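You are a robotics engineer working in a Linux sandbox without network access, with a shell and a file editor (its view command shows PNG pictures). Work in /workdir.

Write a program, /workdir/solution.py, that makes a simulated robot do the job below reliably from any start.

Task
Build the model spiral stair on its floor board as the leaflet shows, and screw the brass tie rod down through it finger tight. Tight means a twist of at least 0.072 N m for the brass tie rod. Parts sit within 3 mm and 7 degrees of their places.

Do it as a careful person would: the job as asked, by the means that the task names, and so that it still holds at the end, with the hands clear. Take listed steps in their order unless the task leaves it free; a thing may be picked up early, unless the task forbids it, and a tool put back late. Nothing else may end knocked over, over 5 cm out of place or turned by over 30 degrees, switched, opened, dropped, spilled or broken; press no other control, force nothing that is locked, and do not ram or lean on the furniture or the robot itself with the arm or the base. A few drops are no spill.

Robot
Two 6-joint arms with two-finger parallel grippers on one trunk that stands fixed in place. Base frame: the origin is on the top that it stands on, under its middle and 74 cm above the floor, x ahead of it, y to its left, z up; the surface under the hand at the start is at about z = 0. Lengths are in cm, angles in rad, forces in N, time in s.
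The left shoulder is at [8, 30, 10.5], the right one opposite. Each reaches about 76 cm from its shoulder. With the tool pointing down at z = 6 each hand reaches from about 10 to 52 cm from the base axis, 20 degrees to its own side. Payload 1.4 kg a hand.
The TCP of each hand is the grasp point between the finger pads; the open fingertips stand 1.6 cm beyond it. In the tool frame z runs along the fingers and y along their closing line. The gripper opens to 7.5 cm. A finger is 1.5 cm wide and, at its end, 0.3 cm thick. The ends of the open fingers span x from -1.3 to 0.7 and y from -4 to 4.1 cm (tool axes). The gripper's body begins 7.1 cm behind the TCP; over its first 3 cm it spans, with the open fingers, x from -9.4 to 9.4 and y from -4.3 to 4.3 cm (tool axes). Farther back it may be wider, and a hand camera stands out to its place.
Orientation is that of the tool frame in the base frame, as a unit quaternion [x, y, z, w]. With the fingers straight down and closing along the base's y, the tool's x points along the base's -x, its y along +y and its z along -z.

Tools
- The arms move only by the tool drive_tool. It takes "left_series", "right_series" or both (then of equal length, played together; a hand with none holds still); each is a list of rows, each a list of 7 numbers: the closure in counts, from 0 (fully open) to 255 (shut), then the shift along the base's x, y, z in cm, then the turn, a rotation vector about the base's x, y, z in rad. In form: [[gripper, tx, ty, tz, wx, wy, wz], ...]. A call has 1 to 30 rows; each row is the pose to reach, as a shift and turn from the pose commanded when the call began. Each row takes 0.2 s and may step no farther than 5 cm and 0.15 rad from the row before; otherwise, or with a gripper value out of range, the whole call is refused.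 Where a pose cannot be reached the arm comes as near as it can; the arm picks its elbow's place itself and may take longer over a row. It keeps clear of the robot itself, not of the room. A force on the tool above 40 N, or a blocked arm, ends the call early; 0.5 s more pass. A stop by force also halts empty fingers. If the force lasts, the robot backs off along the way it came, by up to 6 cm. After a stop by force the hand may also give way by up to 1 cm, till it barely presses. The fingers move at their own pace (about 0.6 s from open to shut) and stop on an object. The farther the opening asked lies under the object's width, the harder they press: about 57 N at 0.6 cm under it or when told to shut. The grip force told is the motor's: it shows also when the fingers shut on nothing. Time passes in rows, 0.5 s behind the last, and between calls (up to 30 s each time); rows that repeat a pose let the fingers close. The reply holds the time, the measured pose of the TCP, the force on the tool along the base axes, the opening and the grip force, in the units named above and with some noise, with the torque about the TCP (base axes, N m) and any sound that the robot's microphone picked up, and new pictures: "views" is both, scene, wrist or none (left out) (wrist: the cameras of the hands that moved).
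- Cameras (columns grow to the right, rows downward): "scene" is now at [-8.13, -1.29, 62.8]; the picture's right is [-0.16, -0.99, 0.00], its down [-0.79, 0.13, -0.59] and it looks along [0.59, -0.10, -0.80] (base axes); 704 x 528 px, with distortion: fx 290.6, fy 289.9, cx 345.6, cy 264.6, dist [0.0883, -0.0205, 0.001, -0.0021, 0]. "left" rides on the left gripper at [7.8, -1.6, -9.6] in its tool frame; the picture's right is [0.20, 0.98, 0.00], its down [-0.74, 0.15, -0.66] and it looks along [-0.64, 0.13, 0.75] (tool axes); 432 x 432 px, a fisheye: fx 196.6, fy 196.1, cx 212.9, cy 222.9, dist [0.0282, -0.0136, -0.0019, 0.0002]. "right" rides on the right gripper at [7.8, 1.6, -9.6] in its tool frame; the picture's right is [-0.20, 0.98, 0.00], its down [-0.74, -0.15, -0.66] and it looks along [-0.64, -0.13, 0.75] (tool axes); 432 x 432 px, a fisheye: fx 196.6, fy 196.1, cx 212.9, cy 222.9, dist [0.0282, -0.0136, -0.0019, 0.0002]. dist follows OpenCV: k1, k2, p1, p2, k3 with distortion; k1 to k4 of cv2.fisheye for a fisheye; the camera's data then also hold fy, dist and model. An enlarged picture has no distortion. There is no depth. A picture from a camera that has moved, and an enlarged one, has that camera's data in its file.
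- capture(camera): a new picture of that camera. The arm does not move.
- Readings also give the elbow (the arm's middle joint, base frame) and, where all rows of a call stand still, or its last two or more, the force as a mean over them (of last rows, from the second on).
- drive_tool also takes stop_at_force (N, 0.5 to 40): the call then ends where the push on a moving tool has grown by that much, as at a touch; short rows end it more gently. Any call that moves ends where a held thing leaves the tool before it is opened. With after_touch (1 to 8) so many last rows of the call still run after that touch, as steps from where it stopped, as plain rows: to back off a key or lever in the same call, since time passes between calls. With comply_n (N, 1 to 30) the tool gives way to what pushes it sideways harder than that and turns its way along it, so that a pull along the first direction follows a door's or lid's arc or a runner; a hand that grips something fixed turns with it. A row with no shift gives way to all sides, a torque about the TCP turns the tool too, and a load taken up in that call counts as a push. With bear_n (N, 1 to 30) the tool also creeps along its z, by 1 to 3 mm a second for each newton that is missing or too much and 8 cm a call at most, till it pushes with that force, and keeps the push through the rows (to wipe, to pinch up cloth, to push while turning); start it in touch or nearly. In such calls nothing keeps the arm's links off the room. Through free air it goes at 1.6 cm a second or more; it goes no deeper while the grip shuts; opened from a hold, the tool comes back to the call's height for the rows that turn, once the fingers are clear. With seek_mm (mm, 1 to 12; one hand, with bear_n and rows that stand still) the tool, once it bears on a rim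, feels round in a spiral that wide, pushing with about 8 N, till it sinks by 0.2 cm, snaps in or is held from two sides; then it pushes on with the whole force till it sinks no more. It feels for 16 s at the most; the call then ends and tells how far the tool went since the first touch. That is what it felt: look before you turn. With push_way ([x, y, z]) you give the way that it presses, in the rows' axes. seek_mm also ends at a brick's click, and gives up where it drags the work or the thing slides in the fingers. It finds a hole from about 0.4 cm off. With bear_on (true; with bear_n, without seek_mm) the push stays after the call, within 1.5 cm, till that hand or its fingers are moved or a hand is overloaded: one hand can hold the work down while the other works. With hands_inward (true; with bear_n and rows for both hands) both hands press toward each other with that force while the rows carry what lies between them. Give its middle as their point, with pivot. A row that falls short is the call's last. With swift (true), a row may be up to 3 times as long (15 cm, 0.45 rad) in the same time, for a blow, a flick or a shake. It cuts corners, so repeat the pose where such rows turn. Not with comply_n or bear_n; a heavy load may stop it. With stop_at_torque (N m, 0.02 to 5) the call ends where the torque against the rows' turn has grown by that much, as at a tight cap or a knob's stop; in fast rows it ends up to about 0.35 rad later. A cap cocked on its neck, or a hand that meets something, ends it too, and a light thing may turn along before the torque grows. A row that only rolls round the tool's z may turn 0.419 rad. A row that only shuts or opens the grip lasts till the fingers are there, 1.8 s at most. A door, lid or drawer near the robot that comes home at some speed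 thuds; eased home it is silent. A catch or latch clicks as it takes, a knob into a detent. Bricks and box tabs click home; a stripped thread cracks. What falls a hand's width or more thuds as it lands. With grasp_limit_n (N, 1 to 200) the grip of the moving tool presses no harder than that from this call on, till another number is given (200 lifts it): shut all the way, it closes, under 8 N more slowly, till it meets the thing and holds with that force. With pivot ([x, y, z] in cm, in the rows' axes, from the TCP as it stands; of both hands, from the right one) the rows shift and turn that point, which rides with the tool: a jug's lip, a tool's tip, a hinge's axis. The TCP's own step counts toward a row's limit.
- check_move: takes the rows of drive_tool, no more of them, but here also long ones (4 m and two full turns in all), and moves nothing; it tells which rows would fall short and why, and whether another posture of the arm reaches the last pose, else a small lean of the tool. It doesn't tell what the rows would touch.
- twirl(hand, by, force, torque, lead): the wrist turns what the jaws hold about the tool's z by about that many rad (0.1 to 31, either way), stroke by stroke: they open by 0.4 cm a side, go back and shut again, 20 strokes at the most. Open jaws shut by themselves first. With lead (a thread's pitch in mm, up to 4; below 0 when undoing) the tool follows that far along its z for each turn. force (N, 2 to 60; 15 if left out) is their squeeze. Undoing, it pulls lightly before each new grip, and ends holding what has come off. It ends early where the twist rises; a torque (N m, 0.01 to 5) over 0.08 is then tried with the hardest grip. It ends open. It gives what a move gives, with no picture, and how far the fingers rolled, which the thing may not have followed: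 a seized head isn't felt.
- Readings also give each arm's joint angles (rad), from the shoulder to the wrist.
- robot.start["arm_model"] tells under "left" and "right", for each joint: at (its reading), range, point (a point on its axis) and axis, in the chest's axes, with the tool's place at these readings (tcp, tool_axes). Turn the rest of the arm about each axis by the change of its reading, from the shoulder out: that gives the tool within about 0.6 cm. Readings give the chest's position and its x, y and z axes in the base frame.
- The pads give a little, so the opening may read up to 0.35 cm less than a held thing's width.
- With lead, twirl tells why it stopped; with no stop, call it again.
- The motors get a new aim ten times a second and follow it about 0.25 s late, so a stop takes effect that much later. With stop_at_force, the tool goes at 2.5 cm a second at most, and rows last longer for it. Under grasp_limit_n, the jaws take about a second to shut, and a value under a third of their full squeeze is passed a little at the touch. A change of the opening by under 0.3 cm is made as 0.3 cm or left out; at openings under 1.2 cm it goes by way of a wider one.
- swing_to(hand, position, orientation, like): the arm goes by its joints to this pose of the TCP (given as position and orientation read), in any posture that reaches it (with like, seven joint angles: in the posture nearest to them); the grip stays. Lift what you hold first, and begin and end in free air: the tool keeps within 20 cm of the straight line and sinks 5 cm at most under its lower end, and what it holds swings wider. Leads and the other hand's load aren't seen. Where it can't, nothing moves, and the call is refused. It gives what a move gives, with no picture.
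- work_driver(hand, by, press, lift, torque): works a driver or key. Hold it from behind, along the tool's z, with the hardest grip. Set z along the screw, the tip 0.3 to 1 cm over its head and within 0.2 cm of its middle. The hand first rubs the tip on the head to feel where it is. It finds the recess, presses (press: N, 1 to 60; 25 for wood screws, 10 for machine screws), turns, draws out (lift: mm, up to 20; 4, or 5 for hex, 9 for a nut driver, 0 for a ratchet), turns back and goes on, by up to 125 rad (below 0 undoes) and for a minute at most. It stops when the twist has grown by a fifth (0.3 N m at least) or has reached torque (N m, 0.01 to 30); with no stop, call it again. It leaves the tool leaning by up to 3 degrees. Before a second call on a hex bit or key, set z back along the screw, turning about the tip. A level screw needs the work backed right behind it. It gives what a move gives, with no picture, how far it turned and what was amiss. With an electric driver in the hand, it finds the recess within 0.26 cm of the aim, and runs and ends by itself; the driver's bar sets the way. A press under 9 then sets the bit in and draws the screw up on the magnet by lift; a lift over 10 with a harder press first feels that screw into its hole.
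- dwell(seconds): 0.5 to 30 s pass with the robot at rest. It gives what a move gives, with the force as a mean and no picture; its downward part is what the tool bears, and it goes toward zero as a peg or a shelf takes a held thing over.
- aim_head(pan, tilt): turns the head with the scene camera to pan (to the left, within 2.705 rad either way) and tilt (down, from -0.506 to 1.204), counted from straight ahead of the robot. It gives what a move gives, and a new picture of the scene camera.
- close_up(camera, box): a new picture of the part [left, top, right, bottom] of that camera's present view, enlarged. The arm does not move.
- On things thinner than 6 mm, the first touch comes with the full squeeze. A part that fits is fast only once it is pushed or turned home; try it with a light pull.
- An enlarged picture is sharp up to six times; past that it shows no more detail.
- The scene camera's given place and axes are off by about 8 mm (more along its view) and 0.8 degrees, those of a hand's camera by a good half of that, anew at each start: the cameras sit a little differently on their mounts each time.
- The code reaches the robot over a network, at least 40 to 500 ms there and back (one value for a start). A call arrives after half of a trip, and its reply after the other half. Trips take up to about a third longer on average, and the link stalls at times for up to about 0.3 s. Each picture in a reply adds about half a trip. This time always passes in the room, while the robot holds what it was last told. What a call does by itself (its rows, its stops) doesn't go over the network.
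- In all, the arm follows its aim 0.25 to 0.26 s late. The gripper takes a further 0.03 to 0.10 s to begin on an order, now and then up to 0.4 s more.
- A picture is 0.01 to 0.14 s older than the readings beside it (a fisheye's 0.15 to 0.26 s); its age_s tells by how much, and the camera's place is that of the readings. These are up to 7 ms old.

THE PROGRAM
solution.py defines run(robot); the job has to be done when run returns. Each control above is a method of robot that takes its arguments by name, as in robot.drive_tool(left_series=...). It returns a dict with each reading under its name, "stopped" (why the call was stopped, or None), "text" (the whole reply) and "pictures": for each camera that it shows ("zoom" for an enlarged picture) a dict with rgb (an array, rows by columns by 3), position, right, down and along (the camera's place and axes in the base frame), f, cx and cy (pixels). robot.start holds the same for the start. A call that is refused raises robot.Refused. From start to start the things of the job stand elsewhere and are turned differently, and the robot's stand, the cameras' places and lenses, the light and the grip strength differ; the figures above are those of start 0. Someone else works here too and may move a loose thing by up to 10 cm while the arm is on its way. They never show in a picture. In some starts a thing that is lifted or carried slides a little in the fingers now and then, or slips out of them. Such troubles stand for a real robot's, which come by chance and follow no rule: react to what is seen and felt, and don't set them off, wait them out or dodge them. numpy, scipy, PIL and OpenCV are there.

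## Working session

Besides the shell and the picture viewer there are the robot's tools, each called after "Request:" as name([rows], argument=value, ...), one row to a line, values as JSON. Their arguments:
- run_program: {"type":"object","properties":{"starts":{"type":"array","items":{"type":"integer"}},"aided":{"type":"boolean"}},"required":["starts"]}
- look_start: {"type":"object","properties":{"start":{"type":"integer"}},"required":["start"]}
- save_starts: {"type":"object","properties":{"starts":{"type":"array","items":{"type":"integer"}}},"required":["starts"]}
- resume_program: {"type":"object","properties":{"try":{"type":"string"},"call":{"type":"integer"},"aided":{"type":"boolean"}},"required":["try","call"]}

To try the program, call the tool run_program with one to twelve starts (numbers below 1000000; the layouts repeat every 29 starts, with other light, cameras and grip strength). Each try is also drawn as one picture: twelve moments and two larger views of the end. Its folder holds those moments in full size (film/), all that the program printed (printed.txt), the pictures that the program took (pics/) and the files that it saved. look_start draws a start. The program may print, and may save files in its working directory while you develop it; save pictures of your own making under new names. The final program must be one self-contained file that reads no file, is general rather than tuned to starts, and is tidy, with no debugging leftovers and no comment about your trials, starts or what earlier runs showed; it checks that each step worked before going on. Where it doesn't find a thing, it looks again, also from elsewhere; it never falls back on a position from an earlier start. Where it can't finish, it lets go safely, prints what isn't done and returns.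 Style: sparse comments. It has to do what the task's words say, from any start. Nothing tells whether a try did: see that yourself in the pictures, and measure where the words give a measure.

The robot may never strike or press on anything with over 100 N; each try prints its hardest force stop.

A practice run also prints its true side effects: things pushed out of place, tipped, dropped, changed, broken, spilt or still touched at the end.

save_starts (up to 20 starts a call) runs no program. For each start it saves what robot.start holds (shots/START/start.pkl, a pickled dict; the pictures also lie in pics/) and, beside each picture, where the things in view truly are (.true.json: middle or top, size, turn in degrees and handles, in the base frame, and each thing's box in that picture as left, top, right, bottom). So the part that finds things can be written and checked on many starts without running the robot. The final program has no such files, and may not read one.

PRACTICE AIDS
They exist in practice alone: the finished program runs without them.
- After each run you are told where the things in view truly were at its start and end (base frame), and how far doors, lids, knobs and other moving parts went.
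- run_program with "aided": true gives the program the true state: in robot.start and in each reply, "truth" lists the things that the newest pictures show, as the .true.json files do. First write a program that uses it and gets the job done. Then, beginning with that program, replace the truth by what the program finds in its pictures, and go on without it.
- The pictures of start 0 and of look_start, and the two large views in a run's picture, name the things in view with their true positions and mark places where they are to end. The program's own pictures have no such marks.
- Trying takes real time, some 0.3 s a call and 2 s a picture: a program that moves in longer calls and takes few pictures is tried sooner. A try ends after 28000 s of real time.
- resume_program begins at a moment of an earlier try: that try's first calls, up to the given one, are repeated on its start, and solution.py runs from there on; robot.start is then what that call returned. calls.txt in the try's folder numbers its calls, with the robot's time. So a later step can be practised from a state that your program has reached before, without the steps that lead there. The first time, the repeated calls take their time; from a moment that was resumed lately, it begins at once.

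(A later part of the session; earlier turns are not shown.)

```bash
cd /workdir && cat src/f_2moves.py src/f_6job.py
```

```text
# ---------------------------------------------------------------- getting about and looking round

class Mover:
    def __init__(self, robot):
        self.link = Link(robot)
        self.world = World(self.link)
        self.arms = self.world.arms
        self.rng = np.random.default_rng(0)

    def wake(self):
        """Calibrates the hand cameras and takes the arms up and out of the scene camera's way."""
        for arm in self.arms:
            arm.calibrate()
            x, y, z = arm.tool[:3, 3]
            corners = [arm.solve(pose(tool_axes(0, tilt), [x, y, height])) for tilt, height in ((0.2, z + 6), (0.5, 25))]
            arm.follow(arm.path([arm.joints] + corners + [arm.parked], 3.5))
        self.link.call('aim_head', pan=0, tilt=1.0)

    def go(self, arm, goals):
        """Takes a free way to the first of these postures, if the robot would also go on to the others."""
        world, route = self.world, None
        if arm.chain.spare(goals).min() > 0:
            route = world.room(arm, world.things()).route(arm, goals[0], arm.gap, world.load(arm))
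        if route is None:
            arm.barred.append(np.nan_to_num(goals[-1]))
            raise Barred('there is no free way')
        DBG.say('route', arm.side, len(route), arm.links(route)[0][:, :3, 3].round(0).tolist())  #D
        arm.check(np.vstack([route, goals[1:]]))
        arm.travel(route)

    def park(self, arm):
        if np.abs(arm.joints - arm.parked).max() > 0.1:
            self.go(arm, arm.parked[None])

    def move(self, arm, *goals):
        for other in self.arms:
            if other is not arm:
                self.park(other)
        self.go(arm, arm.solve(np.array(goals)))

    def back_off(self, arm, margin=2.0):
        """Draws a hand out from among things, upwards or, if empty, also backwards."""
        room, load = self.world.room(arm, self.world.things()), self.world.load(arm)
        for _ in range(4):
            goals = [raised(arm.tool, 3)] + [arm.tool @ pose(None, -3 * UP)] * (load is None)
            goals = [T for T in goals if arm.chain.spare(arm.solve(T)) > 0.01]
            clear = room.clearance(arm, arm.solve(np.array([arm.tool] + goals)), arm.gap, load)
            if clear[0] > margin or not goals:
                return
            arm.line(goals[clear[1:].argmax()], 1.5)

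    def draw_back(self, arm):
        """Takes the open fingers off the knob, backwards or, if the joints won't have that, upwards."""
        goals = arm.tool @ pose(None, -4 * UP), raised(arm.tool, 3)
        arm.line(max(goals, key=lambda T: min(arm.chain.spare(arm.solve(T)), 0.01)), 0.8)

    def vantages(self, arm, cells, hiding):
        """Safe poses of the tool, each with how much of the cells its camera would show."""
        n = 900
        out = self.rng.uniform(-1.5, 1.5, n) - np.sign(arm.chain.base[1]) * 0.4
        T = np.tile(np.eye(4), (n, 1, 1))
        T[:, :3, :3] = tool_axes(out + self.rng.uniform(-0.9, 0.9, n), self.rng.uniform(0.05, 0.55, n))
        T[:, :3, 3] = arm.chain.base + np.c_[unit(np.c_[np.cos(out), np.sin(out)]) * self.rng.uniform(18, 48, (n, 1)),
                                             self.rng.uniform(13, 25, n)]
        T = T[(arm.chain.spare(arm.solve(T)) > 0.12) & (cdist(T[:, :3, 3], cells).min(1) < 30)]
        if len(T):
            T = T[self.world.room(arm, self.world.things()).clearance(arm, arm.solve(T), OPEN) >= 4]
        return [(self.world.shown(arm.camera.moved(t), hiding + [(arm.body()[0], t)], cells), t) for t in T]

    def explore(self, kinds):
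        """Looks with the hands where the scene camera can't, while parts of these kinds are missing."""
        world = self.world
        for _ in range(6):
            if all(world.missing(kind) <= 0 for kind in kinds):
                return
            weight = world.unseen * (cdist(world.CELLS, np.vstack([t.balls for t in world.things()])[:, :3]).min(1) > 1.5)
            cells = world.CELLS[self.rng.choice(len(weight), 50, p=weight ** 2 / np.square(weight).sum())]
            shown, T, arm = max(((shown, T, arm) for arm in self.arms
                                 for shown, T in self.vantages(arm, cells, [t.body for t in world.fixed()])),
                                key=lambda v: v[0].sum())
            DBG.say('explore', arm.side, shown.sum(), shown @ cells / shown.sum())  #D
            self.acquaint(arm)
            self.move(arm, T)
            world.glance(arm, shown @ cells[:, :2] / shown.sum(), 20)

    def acquaint(self, arm):
        """Has an arm look at the board once, to bring its camera and the scene camera into agreement."""
        world = self.world
        if not arm.acquainted:
            cells = apply(world.board.T, np.vstack([ring(5.5, FLOOR_Z, 4, np.pi / 4), [[0, 0, PEDESTAL_Z]]]))
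            views = self.vantages(arm, cells, [t.body for t in (world.rod, world.stand) if t])
            self.move(arm, max(views, key=lambda v: v[0].sum() - 0.03 * np.linalg.norm(v[1][:3, 3] - cells[-1]))[1])
            self.seek_stair(arm, arm.look(), [arm.body()])

    def seek(self, arm, view, hiding, kind, known):
        """Searches a hand camera's picture for a large thing near its place; gives its pose in the tool's frame."""
        for tool in arm.doubtful_tool():
            found = detect([kind], view.moved(tool), [(s, tool @ T) for s, T in hiding], known[:2, 3] - 14, known[:2, 3] + 14, 3, [known])
            if found:
                return fit(kind.solids, inv(tool) @ found[0].T, [view], hiding, 0.4)[0]
        raise Halted(f'the {kind.name} is not to be seen')

    def seek_stair(self, arm, view, hiding):
        world = self.world
        B = self.seek(arm, view, hiding, world.stair(view.moved(arm.tool)), world.board.T)
        DBG.say('seek stair', between(arm.tool @ B, world.board.T) * U)  #D
        DBG.draw('stair', [view], [(world.stair_model(), B)], hiding)  #D
        if np.linalg.norm(between(arm.levelled(B), world.board.T) * [1, 1, 0, 0, 0, 15]) > 1.5 and not world.board_in_place():
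            raise Halted('the board has been moved')
        arm.anchor(B, world.board.T)
        arm.acquainted = True

    def fit_stair(self, arm, views, others, reach):
        """The board's pose in the tool's frame, and the share of the stair's edges that agree with it."""
        stair, B = self.world.stair_model(), inv(arm.tool) @ self.world.board.T
        if reach > 0.3:
            B, share, _ = fit(stair, B, views[:1], others, reach)
            if share < 0.55:
                self.seek_stair(arm, views[0], others)
                B = inv(arm.tool) @ self.world.board.T
        return fit(stair, B, views, others, 0.25)[:2]

    def survey(self):
        """Finds everything anew, with the arms out of the way."""
        world = self.world
        for arm in self.arms:
            self.park(arm)
        if not (world.find_board() and world.find_stack()):
            self.link.call('aim_head', pan=self.rng.uniform(-0.4, 0.4), tilt=self.rng.uniform(0.85, 1.15))
            raise Halted('the stair is not to be seen as it should stand')
        if world.leaflet is None:
            world.find_leaflet()
        if not world.held or world.held.kind is not ROD:
            world.find_rod()
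        world.parts = []
        if len(world.stack) <= TREADS:
            world.find_parts()
        DBG.say('parts', [(p.kind.name[0], *show(p.T)[[0, 1, 3]].round().tolist()) for p in world.parts])  #D
        if not world.held:
            self.explore([TREAD, LANDING])
# ---------------------------------------------------------------- the whole job

class Builder(Screwer):
    SETBACKS = 12

    def __init__(self, robot):
        super().__init__(robot)
        self.troubles = (Halted, robot.Refused)

    def advance(self):
        world, hold = self.world, self.world.held
        if hold is None:
            if len(world.stack) <= TREADS:
                self.step()
            elif not world.threaded:
                self.take_rod()
            else:
                self.screw()
        elif hold.kind is ROD:
            self.insert_rod()
        elif hold.kind is kind_at(len(world.stack)) and hold.failures < 2 and not by_rail(inv(hold.L)):
            if hold.failures:
                self.in_hand()
            self.place()
        else:
            self.set_down(hold.thing.T)

    def recover(self):
        """Opens empty fingers and draws both hands clear."""
        world = self.world
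        if world.held:
            world.held.failures += 1
            if world.held.lost:
                world.held = None
        for arm in self.arms:
            if world.load(arm) is None and abs(arm.gap - OPEN) > 0.3:
                arm.grip(OPEN)
            self.back_off(arm)

    def proceed(self):
        for _ in range(80):
            try:
                self.advance()
            except Barred:
                DBG.say('BARRED', DBG.where())  #D
                if self.world.held:
                    self.world.held.failures += 1
            DBG.check(self)  #D
            if self.world.tight:
                return
        raise Halted('it goes on for too long')

    def work(self):
        """Does the job, looking at everything anew after each setback; gives the trouble that ended it, if any."""
        trouble = None
        for _ in range(self.SETBACKS):
            try:
                if trouble:
                    self.recover()
                else:
                    self.wake()
                self.survey()
                self.proceed()
            except self.troubles as error:
                trouble = str(error)
                DBG.say('SETBACK', trouble, DBG.where())  #D
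                DBG.setback(self, trouble)  #D
            if self.world.tight:
                return None
        return trouble

    def withdraw(self):
        for action in [self.recover] + [functools.partial(self.park, arm) for arm in self.arms]:
            with contextlib.suppress(*self.troubles):
                action()


def run(robot):
    builder = Builder(robot)
    trouble = builder.work()
    builder.withdraw()
    if trouble:
        world = builder.world
        print(f'Not done ({trouble}): {len(world.stack)} of {TREADS + 1} parts are stacked, and the tie rod is',
              'not tight.' if world.threaded else 'not in the column.')
```

```bash
cd /workdir && cat src/a_geom.py src/c_models.py src/c_search.py
```

```text
"""Builds the model spiral stair on its floor board and screws the tie rod down finger tight."""
import contextlib
import copy
import functools
import itertools
import math

import cv2
import numpy as np
from scipy.optimize import linear_sum_assignment
from scipy.sparse.csgraph import dijkstra
from scipy.spatial import ConvexHull
from scipy.spatial.distance import cdist
from scipy.spatial.transform import Rotation

UP = np.array([0, 0, 1.0])


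class Halted(Exception):
    """A step did not go as planned."""


class Barred(Halted):
    """A move can't be made; nothing has moved, and it is to be planned anew."""


# ---------------------------------------------------------------- poses

def unit(v):
    return v / np.linalg.norm(v, axis=-1, keepdims=True)


def wrap(a):
    return (a + np.pi) % (2 * np.pi) - np.pi


def rot(v):
    return cv2.Rodrigues(np.array(v, float))[0]


def rotvec(R):
    return Rotation.from_matrix(R).as_rotvec()


def about(axis, angle):
    """Turns about a coordinate axis, for one angle or an array of them."""
    c, s = np.cos(angle), np.sin(angle)
    i, j = (axis + 1) % 3, (axis + 2) % 3
    R = np.zeros(np.shape(angle) + (3, 3))
    R[..., axis, axis], R[..., i, i], R[..., j, j], R[..., i, j], R[..., j, i] = 1, c, c, -s, s
    return R


def rz(angle):
    return about(2, angle)


def onto(a, b):
    """The least turn that takes direction a to direction b."""
    axis = np.cross(unit(a), unit(b))
    size = np.linalg.norm(axis)
    return rot(axis / max(size, 1e-12) * math.atan2(size, unit(a) @ unit(b)))


def ortho(R):
    u, _, vt = np.linalg.svd(R)
    return u @ vt


def pose(R=None, p=None):
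    T = np.eye(4)
    if R is not None:
        T[:3, :3] = R
    if p is not None:
        T[:3, 3] = p
    return T


def inv(T):
    return pose(T[:3, :3].T, -T[:3, :3].T @ T[:3, 3])


def apply(T, points):
    return np.asarray(points, float) @ T[:3, :3].T + T[:3, 3]


def nudge(T, d):
    return pose(rot(d[3:]) @ T[:3, :3], T[:3, 3] + d[:3])


def raised(T, height):
    return pose(T[:3, :3], T[:3, 3] + height * UP)


def between(A, B):
    """Shift and turn that take pose A to pose B."""
    return np.r_[B[:3, 3] - A[:3, 3], rotvec(B[:3, :3] @ A[:3, :3].T)]


def heading(T):
    return math.atan2(T[1, 0] - T[0, 1], T[0, 0] + T[1, 1])


def upright(T, z=0.0):
    return pose(rz(heading(T)), [T[0, 3], T[1, 3], z])


def tool_axes(yaw, tilt):
    """Fingers down and closing level, their tips swung out by tilt towards yaw."""
    return rz(yaw) @ about(1, -np.asarray(tilt)) @ np.diag([-1, 1, -1.0])
# ---------------------------------------------------------------- the parts and the gripper

STEP_TURN, RISE, SPIGOT = math.radians(30), 1.49, 0.6
FIRST_TURN, FLOOR_Z, PEDESTAL_Z = math.radians(150), 2.0, 3.19
TREADS, HUB = 9, 1.507
TOP = PEDESTAL_Z + (TREADS + 1) * RISE
ROD_SHAFT, ROD_FOOT, ROD_REST, STAND_Z = 15.8, 0.6, 2.75, 5.4


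def capped(top, side):
    return lambda n: top if n[2] > 0.3 else side


def bore(z):
    return Solid(turned([(0.222, z - 0.01), (0.222, z + 0.003)], 20), BORE)


def spigot(z, turn):
    profile = [(0.503, z), (0.503, z + SPIGOT - 0.125), (0.396, z + SPIGOT)]
    return [Solid(turned(profile, 4, turn + np.pi / 4), capped(STEEL, SHINY)), bore(z + SPIGOT)]


def hub(z0, z1, paint=BLACK):
    return Solid(turned([(0.993, z0), (0.993, z1 - 0.055), (0.946, z1)]), paint)


def plate(a0, a1):
    arc = np.linspace(a0, a1, 2 + int((a1 - a0) / 0.1))
    return [Solid([polar(r, a, z) for z in heights for r, angles in ((5.61, arc), (0.62, (a0, a1))) for a in angles], paint)
            for heights, paint in (((0.12, 0.34), capped(WOOD, EDGE)), ((0, 0.12), BLACK))]


def railing(posts, angles, heights):
    line = [polar(6.0, a, z) for a, z in zip(angles, heights)]
    solids = [Solid(tube(a, b, 0.139, 20), WOOD) for a, b in zip(line, line[1:])]
    for a in posts:
        solids.append(Solid(tube(polar(6.0, a, 0.3), polar(6.0, a, np.interp(a, angles, heights)), 0.094, 20), BLACK))
        solids.append(Solid(block([5.5, 6.12], [-0.13, 0.13], [0, 0.3]) @ rz(a).T, BLACK, outline=False))
    return solids


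def tread_model():
    angles = np.linspace(-0.236, 0.236, 5)
    return ([hub(0, HUB)] + spigot(HUB, STEP_TURN) + plate(-STEP_TURN / 2, STEP_TURN / 2)
            + railing([0], angles, 5.785 + RISE * angles / STEP_TURN))


def landing_model():
    angles = np.r_[np.linspace(-0.236, 0.264, 5), np.linspace(0.39, 1.01, 6)]
    return ([hub(0, HUB, capped(SLATE, BLACK)), bore(HUB)] + plate(-STEP_TURN / 2, 2 * STEP_TURN)
            + railing([0, 0.436, 0.873], angles, np.minimum(5.785 + RISE * angles / STEP_TURN, 6.55)))


def board_model():
    mat = block([3.4, 6.77], [-1.08, 1.08], [FLOOR_Z, FLOOR_Z + 0.05]) @ rz(math.radians(115.4)).T
    return [Solid(block([-9, 9], [-8.98, 8.93], [0, FLOOR_Z]), capped(FLOOR, PLINTH)),
            Solid(block([7.97, 9], [-9, 8.97], [FLOOR_Z, 6.27]), WALL),
            Solid(block([-2.03, 7.97], [-9, -7.95], [FLOOR_Z, 6.27]), WALL),
            Solid(mat, RED),
            Solid(turned([(1.285, FLOOR_Z), (1.285, FLOOR_Z + 0.22), (0.95, FLOOR_Z + 0.25)]), BLACK),
            hub(FLOOR_Z, PEDESTAL_Z + 0.015)] + spigot(PEDESTAL_Z + 0.015, FIRST_TURN)


@functools.lru_cache(None)
def gripper_model(gap):
    tip = [[0.4, -0.038, 1.6], [0.4, 0.259, 1.6], [-0.894, -0.072, 1.312], [-0.894, 0.078, 1.312]]
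    middle = [[0.409, 0.093, -0.951], [0.409, 0.746, -0.951], [-2.955, 0.075, -0.951], [-2.955, 0.375, -0.951]]
    root = [[0.45, 0.29, -4.8], [0.444, 2.405, -4.8], [-6.46, 0.326, -4.8], [-6.46, 2.2, -4.8]]
    carrier = block([-8.5, 0.7], [0.1, 2.5], [-7, -4.6])
    solids = [Solid((np.array(points) + [0, gap / 2, 0]) * [1, side, 1], HAND, outline)
              for side in (-1, 1) for points, outline in ((tip + middle, True), (middle + root, True), (carrier, False))]
    return solids + [Solid(block([-9.4, 0.9], [-4.5, 4.5], [-10, -6.3]), HAND, outline=False)]


def rod_model():
    shaft = [(0.19, 0.25 - ROD_SHAFT), (0.19, 0)]
    knob = [(0.74, 0), (0.8, 0.07), (0.8, 1.12), (0.28, 1.29)]
    finial = [(0.28, 1.29), (0.44, 1.58), (0.44, 1.86), (0.07, 2.2)]
    point = Solid(turned([(0.07, 0), (0.18, 0.25)], 24), BLACK, outline=False)
    return [Solid(turned(profile, 24) + ROD_SHAFT * UP, BRASS) for profile in (shaft, knob, finial)] + [point]


def stand_model():
    return [Solid(block([-2, 2], [-2, 2], [0.5, STAND_Z]), BLOCK), Solid(block([-2.9, 2.9], [-2.9, 2.9], [0, 0.5]), BLOCK)]


def seat(level):
    """Where the part of this level belongs, in the board's frame."""
    return pose(rz(FIRST_TURN + level * STEP_TURN), [0, 0, PEDESTAL_Z + level * RISE])


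def dots(solids, cell):
    """Balls, as rows of place and radius, that cover the solids' surfaces."""
    points = []
    for s in solids:
        corners = s.points[ConvexHull(s.points).simplices]
        n = int(2 * s.radius / cell * 2) + 2
        mix = np.array([[i, j, n - i - j] for i in range(n + 1) for j in range(n + 1 - i)]) / n
        points.append((mix @ corners).reshape(-1, 3))
    points = np.vstack(points)
    points = points[points[:, 2] > 0.01]
    _, group = np.unique(np.floor(points / cell + 0.5), axis=0, return_inverse=True)
    count = np.bincount(group.ravel())
    return np.c_[np.stack([np.bincount(group.ravel(), c) / count for c in points.T], 1), np.full(len(count), 0.35 * cell)]


def carried(T, balls):
    return np.c_[apply(T, balls[:, :3]), balls[:, 3]]


def placed(solids, T):
    """The solids moved by T, to be joined to others as one model."""
    copies = [copy.copy(s) for s in solids]
    for s in copies:
        s.points, s.centre, s.normals = apply(T, s.points), apply(T, s.centre), s.normals @ T[:3, :3].T
        s.offsets = s.offsets + s.normals @ T[:3, 3]
    return copies
# ---------------------------------------------------------------- finding things on the table

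def evidence(view, hiding=()):
    """Maps from -1 to 1 of what each pixel looks like; 0 where something known is in the way."""
    r, g, b = np.moveaxis(cv2.GaussianBlur(view.rgb, (0, 0), 0.6), 2, 0)
    total = r + g + b
    orange = 2 * np.minimum(1.3 * (r - g), g - b) / (total + 40)
    wood = np.clip((orange - 0.13) / 0.08, -1, 1)
    dark = np.minimum(np.clip((250 - total) / 70, -1, 1), -wood)
    red = np.clip(((r - g - 2 * np.abs(g - b)) / (total + 40) - 0.08) / 0.06, -1, 1)
    yellow = np.minimum(np.clip(((g - b - 1.25 * (r - g)) / (total + 40) - 0.005) / 0.02, -1, 1),
                        np.clip(((r - b) / (total + 40) - 0.09) / 0.04, -1, 1))
    uv = np.stack(np.meshgrid(np.arange(view.w), np.arange(view.h)), -1)
    shown = view.inside(uv, 1).astype(np.float32)
    if hiding:
        coarse = uv[1::3, 1::3]
        free = np.isinf(cast(hiding, view.eye, view.rays(coarse.reshape(-1, 2)))[0]).reshape(coarse.shape[:2])
        shown *= cv2.resize(free.astype(np.float32), (view.w, view.h)) > 0.9
    maps = {'wood': wood, 'dark': dark, 'red': red, 'yellow': yellow, 'rail': cv2.dilate(wood, np.ones((5, 5)))}
    return {name: values * shown for name, values in maps.items()}


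def part_pattern(a0, a1, rail):
    """Groups of a part's points, each with its map and weight."""
    fan = np.linspace(a0 + 0.13, a1 - 0.13, 2 if a1 < 0.5 else 5)
    beside = [polar(r, a + side * 0.6 / r, 0.2) for r in (2.5, 3.7, 5) for a, side in ((a0, -1), (a1, 1))]
    return [('wood', 0.3, [polar(r, a, 0.3) for r in (2.6, 3.8, 5.0) for a in fan]),
            ('dark', 0.3, list(ring(0.7, 0.9, 6))),
            ('wood', -0.2, beside + [polar(6.4, a, 0.2) for a in fan]),
            ('dark', -0.15, list(ring(1.9, 0.6, 8))),
            ('rail', 0.05, [polar(6, a, z) for a, z in rail])]


def board_pattern():
    across = np.linspace(-8, 8, 6)
    return [('wood', 0.3, [[x, y, FLOOR_Z] for x in (-8.2, -4, 4, 7) for y in (-7, -3.5, 0, 8.2)]),
            ('dark', 0.15, list(ring(0.6, 2.7, 6))),
            ('red', 0.15, [polar(r, math.radians(115), FLOOR_Z) for r in (4.2, 5.1, 6)]),
            ('wood', -0.2, [[-10.2, t, 0.5] for t in across] + [[t, 10.2, 0.5] for t in across]),
            ('wood', -0.2, [[8.5, t, 5] for t in across] + [[t, -8.5, 5] for t in np.linspace(-1, 7, 6)])]


def rack_pattern():
    return [('yellow', 0.2, list(ring(0.3, 16.3, 5))),
            ('rail', 0.15, [[0, 0, z] for z in np.arange(7, 15.5, 1.2)]),
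            ('yellow', 0.3, list(ring(1.4, STAND_Z - 0.3, 4, np.pi / 4)) + list(ring(2.3, 0.5, 4, np.pi / 4))),
            ('yellow', -0.35, list(ring(1.7, 16.3, 8)) + list(ring(1.3, 12, 6)) + list(ring(4.2, 0, 8)))]


def on_leaflet(spots):
    return [[0.447 * up, left, 0.894 * up] for left, up in spots]


def leaflet_pattern():
    """The three strongly coloured drawings on the stair's leaflet, and the paper round them."""
    return [('wood', 0.35, on_leaflet([(-14.3 + u, 4.6 + v) for u in (-2.6, 0, 2.6) for v in (-2.6, 2.6)])),
            ('wood', 0.2, on_leaflet([(16.3 + u, 20.7 + v) for u, v in ((-1.5, -0.5), (0, -0.7), (2, 0), (1, 2))])),
            ('wood', 0.1, on_leaflet([(-2.5, 2.3), (-0.5, 2.4), (-3.5, 3.5)])),
            ('wood', -0.35, on_leaflet([(-19, 4.6), (-9.6, 4.6), (-14.3, 0), (-14.3, 9.2), (16.3, 25.5), (16.3, 17.8),
                                        (20.7, 21), (3, 3), (-6.5, 3)]))]


def seen_pattern(solids, eye):
    """The pattern of the board with all that stands on it, as it shows from this place in its frame."""
    rng = np.random.default_rng(0)
    aims = np.vstack([rng.uniform([-12, -12, 0], [12, 12, 0], (500, 3)), rng.uniform([-6, -6, 2], [6, 6, TOP], (300, 3))])
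    rays = unit(aims - eye)
    depth, material, _ = cast([(solids, np.eye(4))], eye, rays)
    points = np.where(np.isinf(depth)[:, None], aims, eye + rays * np.minimum(depth, 1e3)[:, None])
    groups = [('wood', 0.4, np.isin(material, (FLOOR, WOOD))), ('dark', 0.1, material == BLACK), ('red', 0.05, material == RED),
              ('wood', -0.15, material == WALL), ('wood', -0.3, np.isinf(depth) & (aims[:, 2] == 0))]
    return [(name, weight, points[chosen][:int(200 * abs(weight))]) for name, weight, chosen in groups if chosen.any()]


class Kind:
    def __init__(self, name, solids, pattern, cell=0.9, fan=None, post=None):
        self.name, self.solids, self.pattern, self.fan, self.post = name, solids, pattern, fan, post
        self.balls = dots(solids, cell)


TREAD = Kind('tread', tread_model(), part_pattern(-STEP_TURN / 2, STEP_TURN / 2, [(-0.15, 5.36), (0, 5.79), (0.15, 6.21)]),
             fan=(-STEP_TURN / 2, STEP_TURN / 2), post=(0, 5.79))
LANDING = Kind('landing', landing_model(), part_pattern(-STEP_TURN / 2, 2 * STEP_TURN, [(0, 5.79), (0.45, 6.55), (0.9, 6.55)]),
               fan=(-STEP_TURN / 2, 2 * STEP_TURN), post=(0.436, 6.55))
BOARD = Kind('floor board', board_model(), board_pattern(), 1.0)
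ROD = Kind('tie rod', rod_model(), None)
STAND = Kind('rod stand', stand_model(), None)
RACK = Kind('rod in its stand', STAND.solids + placed(ROD.solids, pose(None, ROD_FOOT * UP)), rack_pattern(), 1.6)
LEAFLET = Kind('leaflet', [Solid(np.add(block([0, 0.3], [-21, 21], [0])[:, None], on_leaflet([(0, 0), (0, 29.7)])).reshape(-1, 3), TABLE)],
               leaflet_pattern(), 2.0)


def search(pattern, view, maps, low, high, rest=np.eye(4), cell=0.3, turns=60, most=12):
    """Best poses, with their scores, of a thing that rests on the table between two corners."""
    groups = [(name, weight / len(points), apply(rest, points)) for name, weight, points in pattern]
    pad = int(max(np.linalg.norm(points[:, :2], axis=1).max() for _, _, points in groups) / cell) + 2
    nx, ny = (np.subtract(high, low) / cell).astype(int) + 1
    x, y = np.meshgrid(low[0] + np.arange(-pad, nx + pad) * cell, low[1] + np.arange(-pad, ny + pad) * cell, indexing='ij')
    layers = {}
    best, best_turn = np.full((nx, ny), -9, np.float32), np.zeros((nx, ny))
    for turn in np.arange(turns) * 2 * np.pi / turns:
        score = np.zeros((nx, ny), np.float32)
        for name, weight, points in groups:
            for i, j, k in np.round(points @ rz(turn).T / cell).astype(int):
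                if (name, weight, k) not in layers:
                    uv = view.project(np.stack([x, y, np.full(x.shape, k * cell)], -1))
                    layers[name, weight, k] = np.float32(weight) * view.sample(uv, maps[name])
                score += layers[name, weight, k][pad + i:pad + i + nx, pad + j:pad + j + ny]
        best_turn[score > best] = turn
        best = np.maximum(best, score)
    found = []
    for _ in range(most):
        i, j = np.unravel_index(best.argmax(), best.shape)
        top = np.where(np.hypot(x - x[pad + i, 0], y - y[0, pad + j])[pad:-pad, pad:-pad] < 2, best, -9)
        ii, jj = np.nonzero((top > best[i, j] - 0.02) & (np.abs(wrap(best_turn - best_turn[i, j])) < 0.3))
        turn = np.angle(np.exp(1j * best_turn[ii, jj]).sum())
        found.append((float(best[i, j]), pose(rz(turn), [low[0] + ii.mean() * cell, low[1] + jj.mean() * cell, 0]) @ rest))
        best[top > -9] = -9
    return found
```

```bash
cd /workdir && cat src/d_arm.py
```

```text
# ---------------------------------------------------------------- the arms

OPEN = 3.3


class Chain:
    """Closed-form kinematics of one arm, for single poses or arrays of them."""
    USED = [0, 1, 3, 4, 5, 6]

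    def __init__(self, model, chest):
        self.start = np.array(model['at'])[self.USED]
        self.lo, self.hi = np.array(model['range'])[self.USED].T
        points = np.array(model['point'])[self.USED] + chest
        axes = unit(np.array(model['axis'])[self.USED])
        tool = pose(ortho(np.array(model['tool_axes']).T), np.array(model['tcp']) + chest)
        for j in range(6):
            R = rot(-axes[j] * self.start[j])
            back = pose(R, points[j] - R @ points[j])
            points[j:], axes[j:], tool = apply(back, points[j:]), axes[j:] @ R.T, back @ tool
        self.sign = round(axes[0, 2])
        self.base = points[0] * [1, 1, 0]
        self.shoulder = (points[1] - self.base) * [1, 0, 1]
        self.upper, self.fore = np.diff(points[1:4], axis=0) * [1, 0, 1]
        self.neck = (points[4] - points[3]) * UP
        self.zero = np.round(tool[:3, :3])
        self.offset = self.zero.T @ (tool[:3, 3] - points[3] - self.neck) * [1, 0, 1]

    def links(self, q):
        """Tool poses, and the places of shoulder, elbow, wrist pitch joint and wrist centre."""
        q = np.asarray(q, float)
        R = rz(self.sign * q[..., 0])
        joints = [self.base + R @ self.shoulder]
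        for j, link in enumerate((self.upper, self.fore, self.neck)):
            R = R @ about(1, q[..., j + 1])
            joints.append(joints[-1] + R @ link)
        R = R @ about(0, self.sign * q[..., 4]) @ about(1, q[..., 5]) @ self.zero
        T = np.zeros(q.shape[:-1] + (4, 4))
        T[..., :3, :3], T[..., :3, 3], T[..., 3, 3] = R, joints[-1] + R @ self.offset, 1
        return T, np.stack(joints, -2)

    def fk(self, q):
        return self.links(q)[0]

    def jacobian(self, q, held=np.eye(4)):
        T = self.fk(q + np.vstack([np.zeros(6), np.eye(6) * 1e-5])) @ held
        spin = T[1:, :3, :3] @ T[0, :3, :3].T
        return np.c_[T[1:, :3, 3] - T[0, :3, 3], spin[:, 2, 1], spin[:, 0, 2], spin[:, 1, 0]].T * 1e5

    def ik(self, T):
        """Elbow-up joint angles; NaN beyond the arm's length."""
        wrist = T[..., :3, 3] - T[..., :3, :3] @ self.offset - self.base
        swing = np.arctan2(wrist[..., 1], wrist[..., 0])
        M = rz(-swing) @ T[..., :3, :3] @ self.zero.T * self.sign
        pitch = np.arctan2(M[..., 0, 1], M[..., 2, 1]) % (2 * np.pi)
        x = np.hypot(wrist[..., 0], wrist[..., 1]) - self.shoulder[0] - self.neck[2] * np.sin(pitch)
        z = wrist[..., 2] - self.shoulder[2] - self.neck[2] * np.cos(pitch)
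        a, b = np.linalg.norm(self.upper), np.linalg.norm(self.fore)
        with np.errstate(invalid='ignore'):
            bend = np.arccos((x * x + z * z - a * a - b * b) / (2 * a * b))
        lift = np.arctan2(x, z) - np.arctan2(b * np.sin(bend), a + b * np.cos(bend))
        elbow = bend - math.atan2(self.fore[0], self.fore[2])
        return np.stack([self.sign * swing, lift, elbow, pitch - lift - elbow,
                         np.arccos(np.clip(M[..., 1, 1] * self.sign, -1, 1)),
                         np.arctan2(M[..., 1, 0], -M[..., 1, 2])], -1)

    def spare(self, q):
        """How far the joints are from their limits and from a stretched elbow."""
        room = np.minimum(q - self.lo, self.hi - q).min(-1)
        return np.nan_to_num(np.minimum(room, q[..., 2] - 0.45), nan=-1.0)


class Link:
    """The robot, with its latest readings."""

    def __init__(self, robot):
        self.robot, self.now = robot, robot.start
        self.white = {camera: table_colour(picture['rgb']) for camera, picture in robot.start['pictures'].items()}

    def call(self, name, **arguments):
        reply = getattr(self.robot, name)(**arguments)
        self.now = {**self.now, **reply}
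        DBG.call(name, arguments, reply)  #D
        return reply

    def picture(self, camera, box=None):
        if box is None:
            picture = self.call('capture', camera=camera)['pictures'][camera]
        else:
            picture = self.call('close_up', camera=camera, box=[int(round(b)) for b in box])['pictures']['zoom']
        return View(picture, self.white[camera])


class Arm:
    FRICTION = np.array([11, 17, 17, 14, 11, 11]) / 1000
    SCATTER = np.array([1.5, 2.5, 2.5, 1.7, 1.2, 1.2]) / 1000
    WRIST = np.array([0, 0, 0, 1, 1, 1])
    SUBSETS = np.array(list(itertools.product([0, 1], repeat=6)), float)

    def __init__(self, link, side):
        self.link, self.side = link, side
        self.chain = Chain(link.now['arm_model'][side], np.array(link.now['chest position']))
        self.aim, self.astray = self.chain.start.copy(), True
        self.closure = 0
        self.slack = np.array([self.FRICTION, self.FRICTION])
        self.mount = np.eye(4)
        self.camera, self.acquainted = None, False
        self.postures, self.errors = np.zeros((0, 6)), np.zeros((0, 6))
        self.barred = []
        out = np.sign(self.chain.base[1]) * 0.95
        self.parked = self.chain.ik(pose(tool_axes(out, 0.45), self.chain.base + polar(29, out, 25)))

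    def read(self, name):
        return np.array(self.link.now[f'{self.side}_{name}'], float)

    @property
    def gap(self):
        return float(self.read('finger_gap'))

    @property
    def joints(self):
        """The coarse joint readings, sharpened by the finer reading of the tool's pose."""
        q = self.read('joint angles')[Chain.USED]
        told = pose(Rotation.from_quat(self.read('orientation')).as_matrix(), self.read('position'))
        weight = np.array([100, 100, 100, 1200, 1200, 1200.0])
        J = self.chain.jacobian(q) * weight[:, None]
        return q + np.linalg.solve(J.T @ J + 1500 ** 2 * np.eye(6), J.T @ (between(self.chain.fk(q), told) * weight))

    def error(self, q):
        """What the readings miss in these postures, as a shift and three wrist angles; near the last sighting, that rules."""
        if len(self.errors) == 0:
            return np.zeros(np.shape(q))
        apart = cdist(np.vstack([np.reshape(q, (-1, 6)), self.postures[-1]]), self.postures, 'sqeuclidean')
        weight = 1 / np.square(0.15 + apart)
        mean = weight @ self.errors / weight.sum(1, keepdims=True)
        return (mean + np.exp(-apart[:, -1:] / 0.6) * (self.errors[-1] - mean[-1]))[:-1].reshape(np.shape(q))

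    def links(self, q, error=None):
        error = self.error(q) if error is None else error
        T, joints = self.chain.links(q + error * self.WRIST)
        T[..., :3, 3] += error[..., :3]
        return T, joints + error[..., None, :3]

    @property
    def tool(self):
        return self.links(self.joints)[0]

    def solve(self, T):
        error = np.broadcast_to(self.error(self.joints), T.shape[:-2] + (6,))
        for _ in range(3):
            told = T.copy()
            told[..., :3, 3] -= error[..., :3]
            q = self.chain.ik(told) - error * self.WRIST
            error = self.error(np.nan_to_num(q))
        return q

    def jacobian(self, held=np.eye(4)):
        q = self.joints
        return self.chain.jacobian(q + self.error(q) * self.WRIST, held)

    def bent(self, turn):
        """The tool's pose if the wrist were off by this turn."""
        T, joints = self.links(self.joints)
        return pose(rot(turn), joints[3] - rot(turn) @ joints[3]) @ T

    def doubtful_tool(self):
        """The tool's pose as reckoned, and then as a bent wrist might have it."""
        return [self.bent(turn) for turn in np.vstack([np.zeros(3), ring(0.06, 0, 6), ring(0.11, 0, 10)])]

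    def levelled(self, seen):
        """Where a thing seen in the tool's frame is, given that it stands on the table."""
        return upright(self.bent(rotvec(onto((self.tool @ seen)[:3, 2], UP))) @ seen)

    def anchor(self, seen, known):
        """Notes the error of the readings, from a pose seen in the tool's frame whose true place is known."""
        q, true = self.joints, known @ inv(seen)
        error, spin = self.error(q), self.jacobian()[3:, 3:]
        DBG.anchor(self, q, true)  #D
        for _ in range(3):
            error[3:] += np.linalg.solve(spin, between(self.links(q, error)[0], true)[3:])
        error[:3] += between(self.links(q, error)[0], true)[:3]
        apart = np.abs(self.postures - q).max(1)
        others = apart > np.maximum(0.2, 0.4 * np.linalg.norm((self.errors - error)[:, :3], axis=1))
        self.postures, self.errors = np.vstack([self.postures[others], q]), np.vstack([self.errors[others], error])

    def body(self):
        return gripper_model(round(self.gap, 1)), np.eye(4)

    def rows(self, qs):
        origin = self.chain.fk(self.aim)
        return {self.side + '_series': [[int(self.closure)] + between(origin, T).tolist() for T in self.chain.fk(qs)]}

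    def send(self, qs, **options):
        for i in range(0, len(qs), 30):
            part = np.clip(qs[i:i + 30], self.chain.lo + 0.004, self.chain.hi - 0.004)
            reply = self.link.call('drive_tool', **self.rows(part), **options)
            stopped, short = reply.get('stopped'), 'out of reach' in reply['text']
            self.aim = self.joints if stopped or short else part[-1]
            if stopped or short or self.astray:
                self.reset_aim()
            if stopped:
                raise Halted(stopped)
            if short and np.abs(self.joints - part[-1]).max() > 0.08:
                self.barred.append(part[-1])
                raise Halted('the arm fell short')

    def reset_aim(self):
        """Rows count from the commanded pose, which a stop or a shortfall leaves unknown: commands it outright."""
        q = np.clip(self.aim, self.chain.lo + 0.01, self.chain.hi - 0.01)
        T, self.astray = self.chain.fk(q), True
        with contextlib.suppress(self.link.robot.Refused):
            self.link.call('swing_to', hand=self.side, position=T[:3, 3].tolist(), like=np.insert(q, 2, 0).tolist(),
                           orientation=Rotation.from_matrix(T[:3, :3]).as_quat().tolist())
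            self.aim, self.astray = q, False

    def check(self, corners):
        """Asks whether the robot would let the arm pass through these postures; if not, plans keep away from the last."""
        corners = [self.aim] + list(corners)
        qs = np.vstack([np.linspace(a, b, 1 + min(5, 30 // len(corners)))[1:] for a, b in zip(corners, corners[1:])])
        text = self.link.call('check_move', **self.rows(qs))['text']
        if 'would meet' in text:
            DBG.say('check', text[:160].replace('\n', ' | '))  #D
            self.barred.append(corners[-1])
            raise Barred('the robot is in its own way')

    def follow(self, qs, rest=True, **options):
        """Leads each joint along the path by its friction; with rest, the command then goes back to the path's end."""
        qs = np.array(qs)
        before = self.joints
        way, lead = np.zeros(6), []
        for step, whole in zip(np.diff(np.vstack([before, qs]), axis=0), qs - before):
            way = np.where(np.abs(step) > 1e-3 / len(qs), np.sign(step), way)
            lead.append(way * np.where(way > 0, self.slack[0], self.slack[1]))
        rows = qs + lead
        self.send(np.vstack([rows, rows[-1], rows[-1]] + [qs[-1]] * rest), **options)
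        return way

    def path(self, corners, speed):
        """Rows through these joint angles, eased in and out."""
        corners = np.array(corners)
        dense = np.vstack([np.linspace(a, b, 12)[:-1] for a, b in zip(corners, corners[1:])] + [corners[-1]])
        T = self.chain.fk(dense)
        turn = np.linalg.norm(np.diff(T[:, :3, :3], axis=0), axis=(1, 2)) / math.sqrt(2)
        shift = np.linalg.norm(np.diff(T[:, :3, 3], axis=0), axis=1)
        length = np.r_[0, np.cumsum(np.maximum(shift / speed, turn / min(0.1, 0.04 * speed)) + 1e-9)]
        count = int(math.ceil(length[-1] + min(2.0, length[-1])))
        pace = np.minimum(np.minimum(np.arange(1, count + 1), np.arange(count, 0, -1)), 3.0)
        at = np.cumsum(pace) / pace.sum() * length[-1]
        return np.stack([np.interp(at, length, column) for column in dense.T], 1)

    def line(self, goal, speed=2.0):
        start = self.tool
        d = between(start, goal)
        qs = self.solve(np.array([nudge(start, d * s) for s in np.linspace(0, 1, 7)[1:]]))
        if self.chain.spare(qs).min() < -0.005:
            raise Halted('out of reach')
        self.follow(self.path(np.vstack([self.joints, qs]), speed))

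    def travel(self, corners, speed=3.5):
        corners = [self.joints] + list(corners)
        self.follow(np.vstack([self.path(leg, speed) for leg in zip(corners, corners[1:])]))

    def settle(self, goal, held=np.eye(4), near=(0.05, 0.05, 0.08), angle=0.014, rounds=5):
        """Creeps up on a pose of the tool, or of what it holds, with short pulses of as few joints as will do; gives what is left."""
        weight = 1 / np.r_[near, np.broadcast_to(angle, 3)]
        for _ in range(rounds):
            q = self.joints
            miss = between(self.tool @ held, goal) * weight
            DBG.say('    settle', miss / weight * [10, 10, 10, 57, 57, 57], level=2)  #D
            if np.abs(miss).max() < 1:
                break
            J = self.jacobian(held) * weight[:, None]
            Js = J * self.SUBSETS[:, None]
            steps = np.linalg.solve(Js.transpose(0, 2, 1) @ Js + 400 * np.eye(6), (miss @ Js)[..., None])[..., 0]
            cost = np.square(miss - steps @ J.T).sum(1) + self.SUBSETS @ np.square(J * self.SCATTER).sum(0)
            step = steps[1 + cost[1:].argmin()]
            step[np.abs(step) < 1e-3] = 0
            self.pulse(q, step / max(1, np.abs(step).sum() / 0.08))
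        return between(self.tool @ held, goal)

    def dip(self, held):
        """The joint step that lowers what is held by 1 cm with the shoulder alone, and the shift and turn it gives."""
        column = self.jacobian(held)[:, 1]
        return np.eye(6)[1] / -column[2], column / -column[2]

    def lower(self, held, depth):
        """Lowers (or raises) by the shoulder alone: friction keeps the other joints, and so the line, steady."""
        q, step = self.joints, self.dip(held)[0] * depth
        self.follow([q + step * share for share in (0.5, 1)])
        DBG.say('      lower', depth, step * 1000, 'got', (self.joints - q) * 1000, level=2)  #D

    def pulse(self, q, step):
        way = self.follow([q + step])
        moved = (self.joints - q) * way
        DBG.say('      pulse', step * 1000, 'got', (self.joints - q) * 1000, 'slack', np.where(way > 0, self.slack[0], self.slack[1]) * np.abs(way) * 1000, level=2)  #D
        short = np.abs(step) - moved
        short = np.where(moved < 7e-4, np.maximum(short, 0.003), 0.6 * short)
        self.slack += np.array([way > 0, way < 0]) * np.clip(short, -0.006, 0.006)
        self.slack = np.clip(self.slack, 0.4 * self.FRICTION, 2 * self.FRICTION)

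    def grip(self, gap, force=30):
        """Moves the fingers and waits till they are there, or hold something."""
        self.closure = int(np.clip(round(255 * (1 - gap / 7.5)), 0, 255))
        q = self.joints
        for _ in range(4):
            self.send([q] * 2, grasp_limit_n=force)
            if abs(self.gap - gap) < 0.25 or gap < self.gap and self.read('gripper_force') > 0.6 * force:
                break

    def look(self, points=None, margin=1.15):
        """A picture of the hand camera in the tool's frame, enlarged to take in these points of that frame."""
        box = None
        if points is not None:
            uv = self.camera.project(points)
            middle = (uv.min(0) + uv.max(0)) / 2 - self.camera.c
            least = 36 * math.cos(min(np.linalg.norm(middle / self.camera.f), 0.95)) ** 2
            half = np.clip(np.ptp(uv, axis=0).max() * margin / 2, least, 130)
            while np.linalg.norm(np.abs(middle) + half) > 1.07 * self.camera.f[0]:
                middle *= 0.99
            middle = np.clip(middle + self.camera.c, half, self.camera.w - half)
            box = np.r_[middle - half, middle + half]
        view = self.link.picture(self.side, box)
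        return view.moved(self.mount @ inv(self.chain.fk(self.joints)))

    def calibrate(self):
        """Finds where the camera really sits, from the fingers in its pictures."""
        self.camera = self.look()
        for gap, reach in ((None, 1.0), (OPEN, 0.2)):
            if gap is None:
                views = [self.camera]
            else:
                self.grip(gap)
                views = [self.look(), self.look(block([-3, 0.4], [-gap / 2 - 0.5, gap / 2 + 0.5], [-2, 1.6]))]
            F, share, _ = fit(*self.body(), views, (), reach, None, (1, 1, 1, 0.004, 0.004, 0.004))
            DBG.say('mount', self.side, between(np.eye(4), F) * [1, 1, 1, 57, 57, 57], share)  #D
            if share > 0.5:
                self.mount, self.camera = inv(F) @ self.mount, self.camera.moved(inv(F))
```

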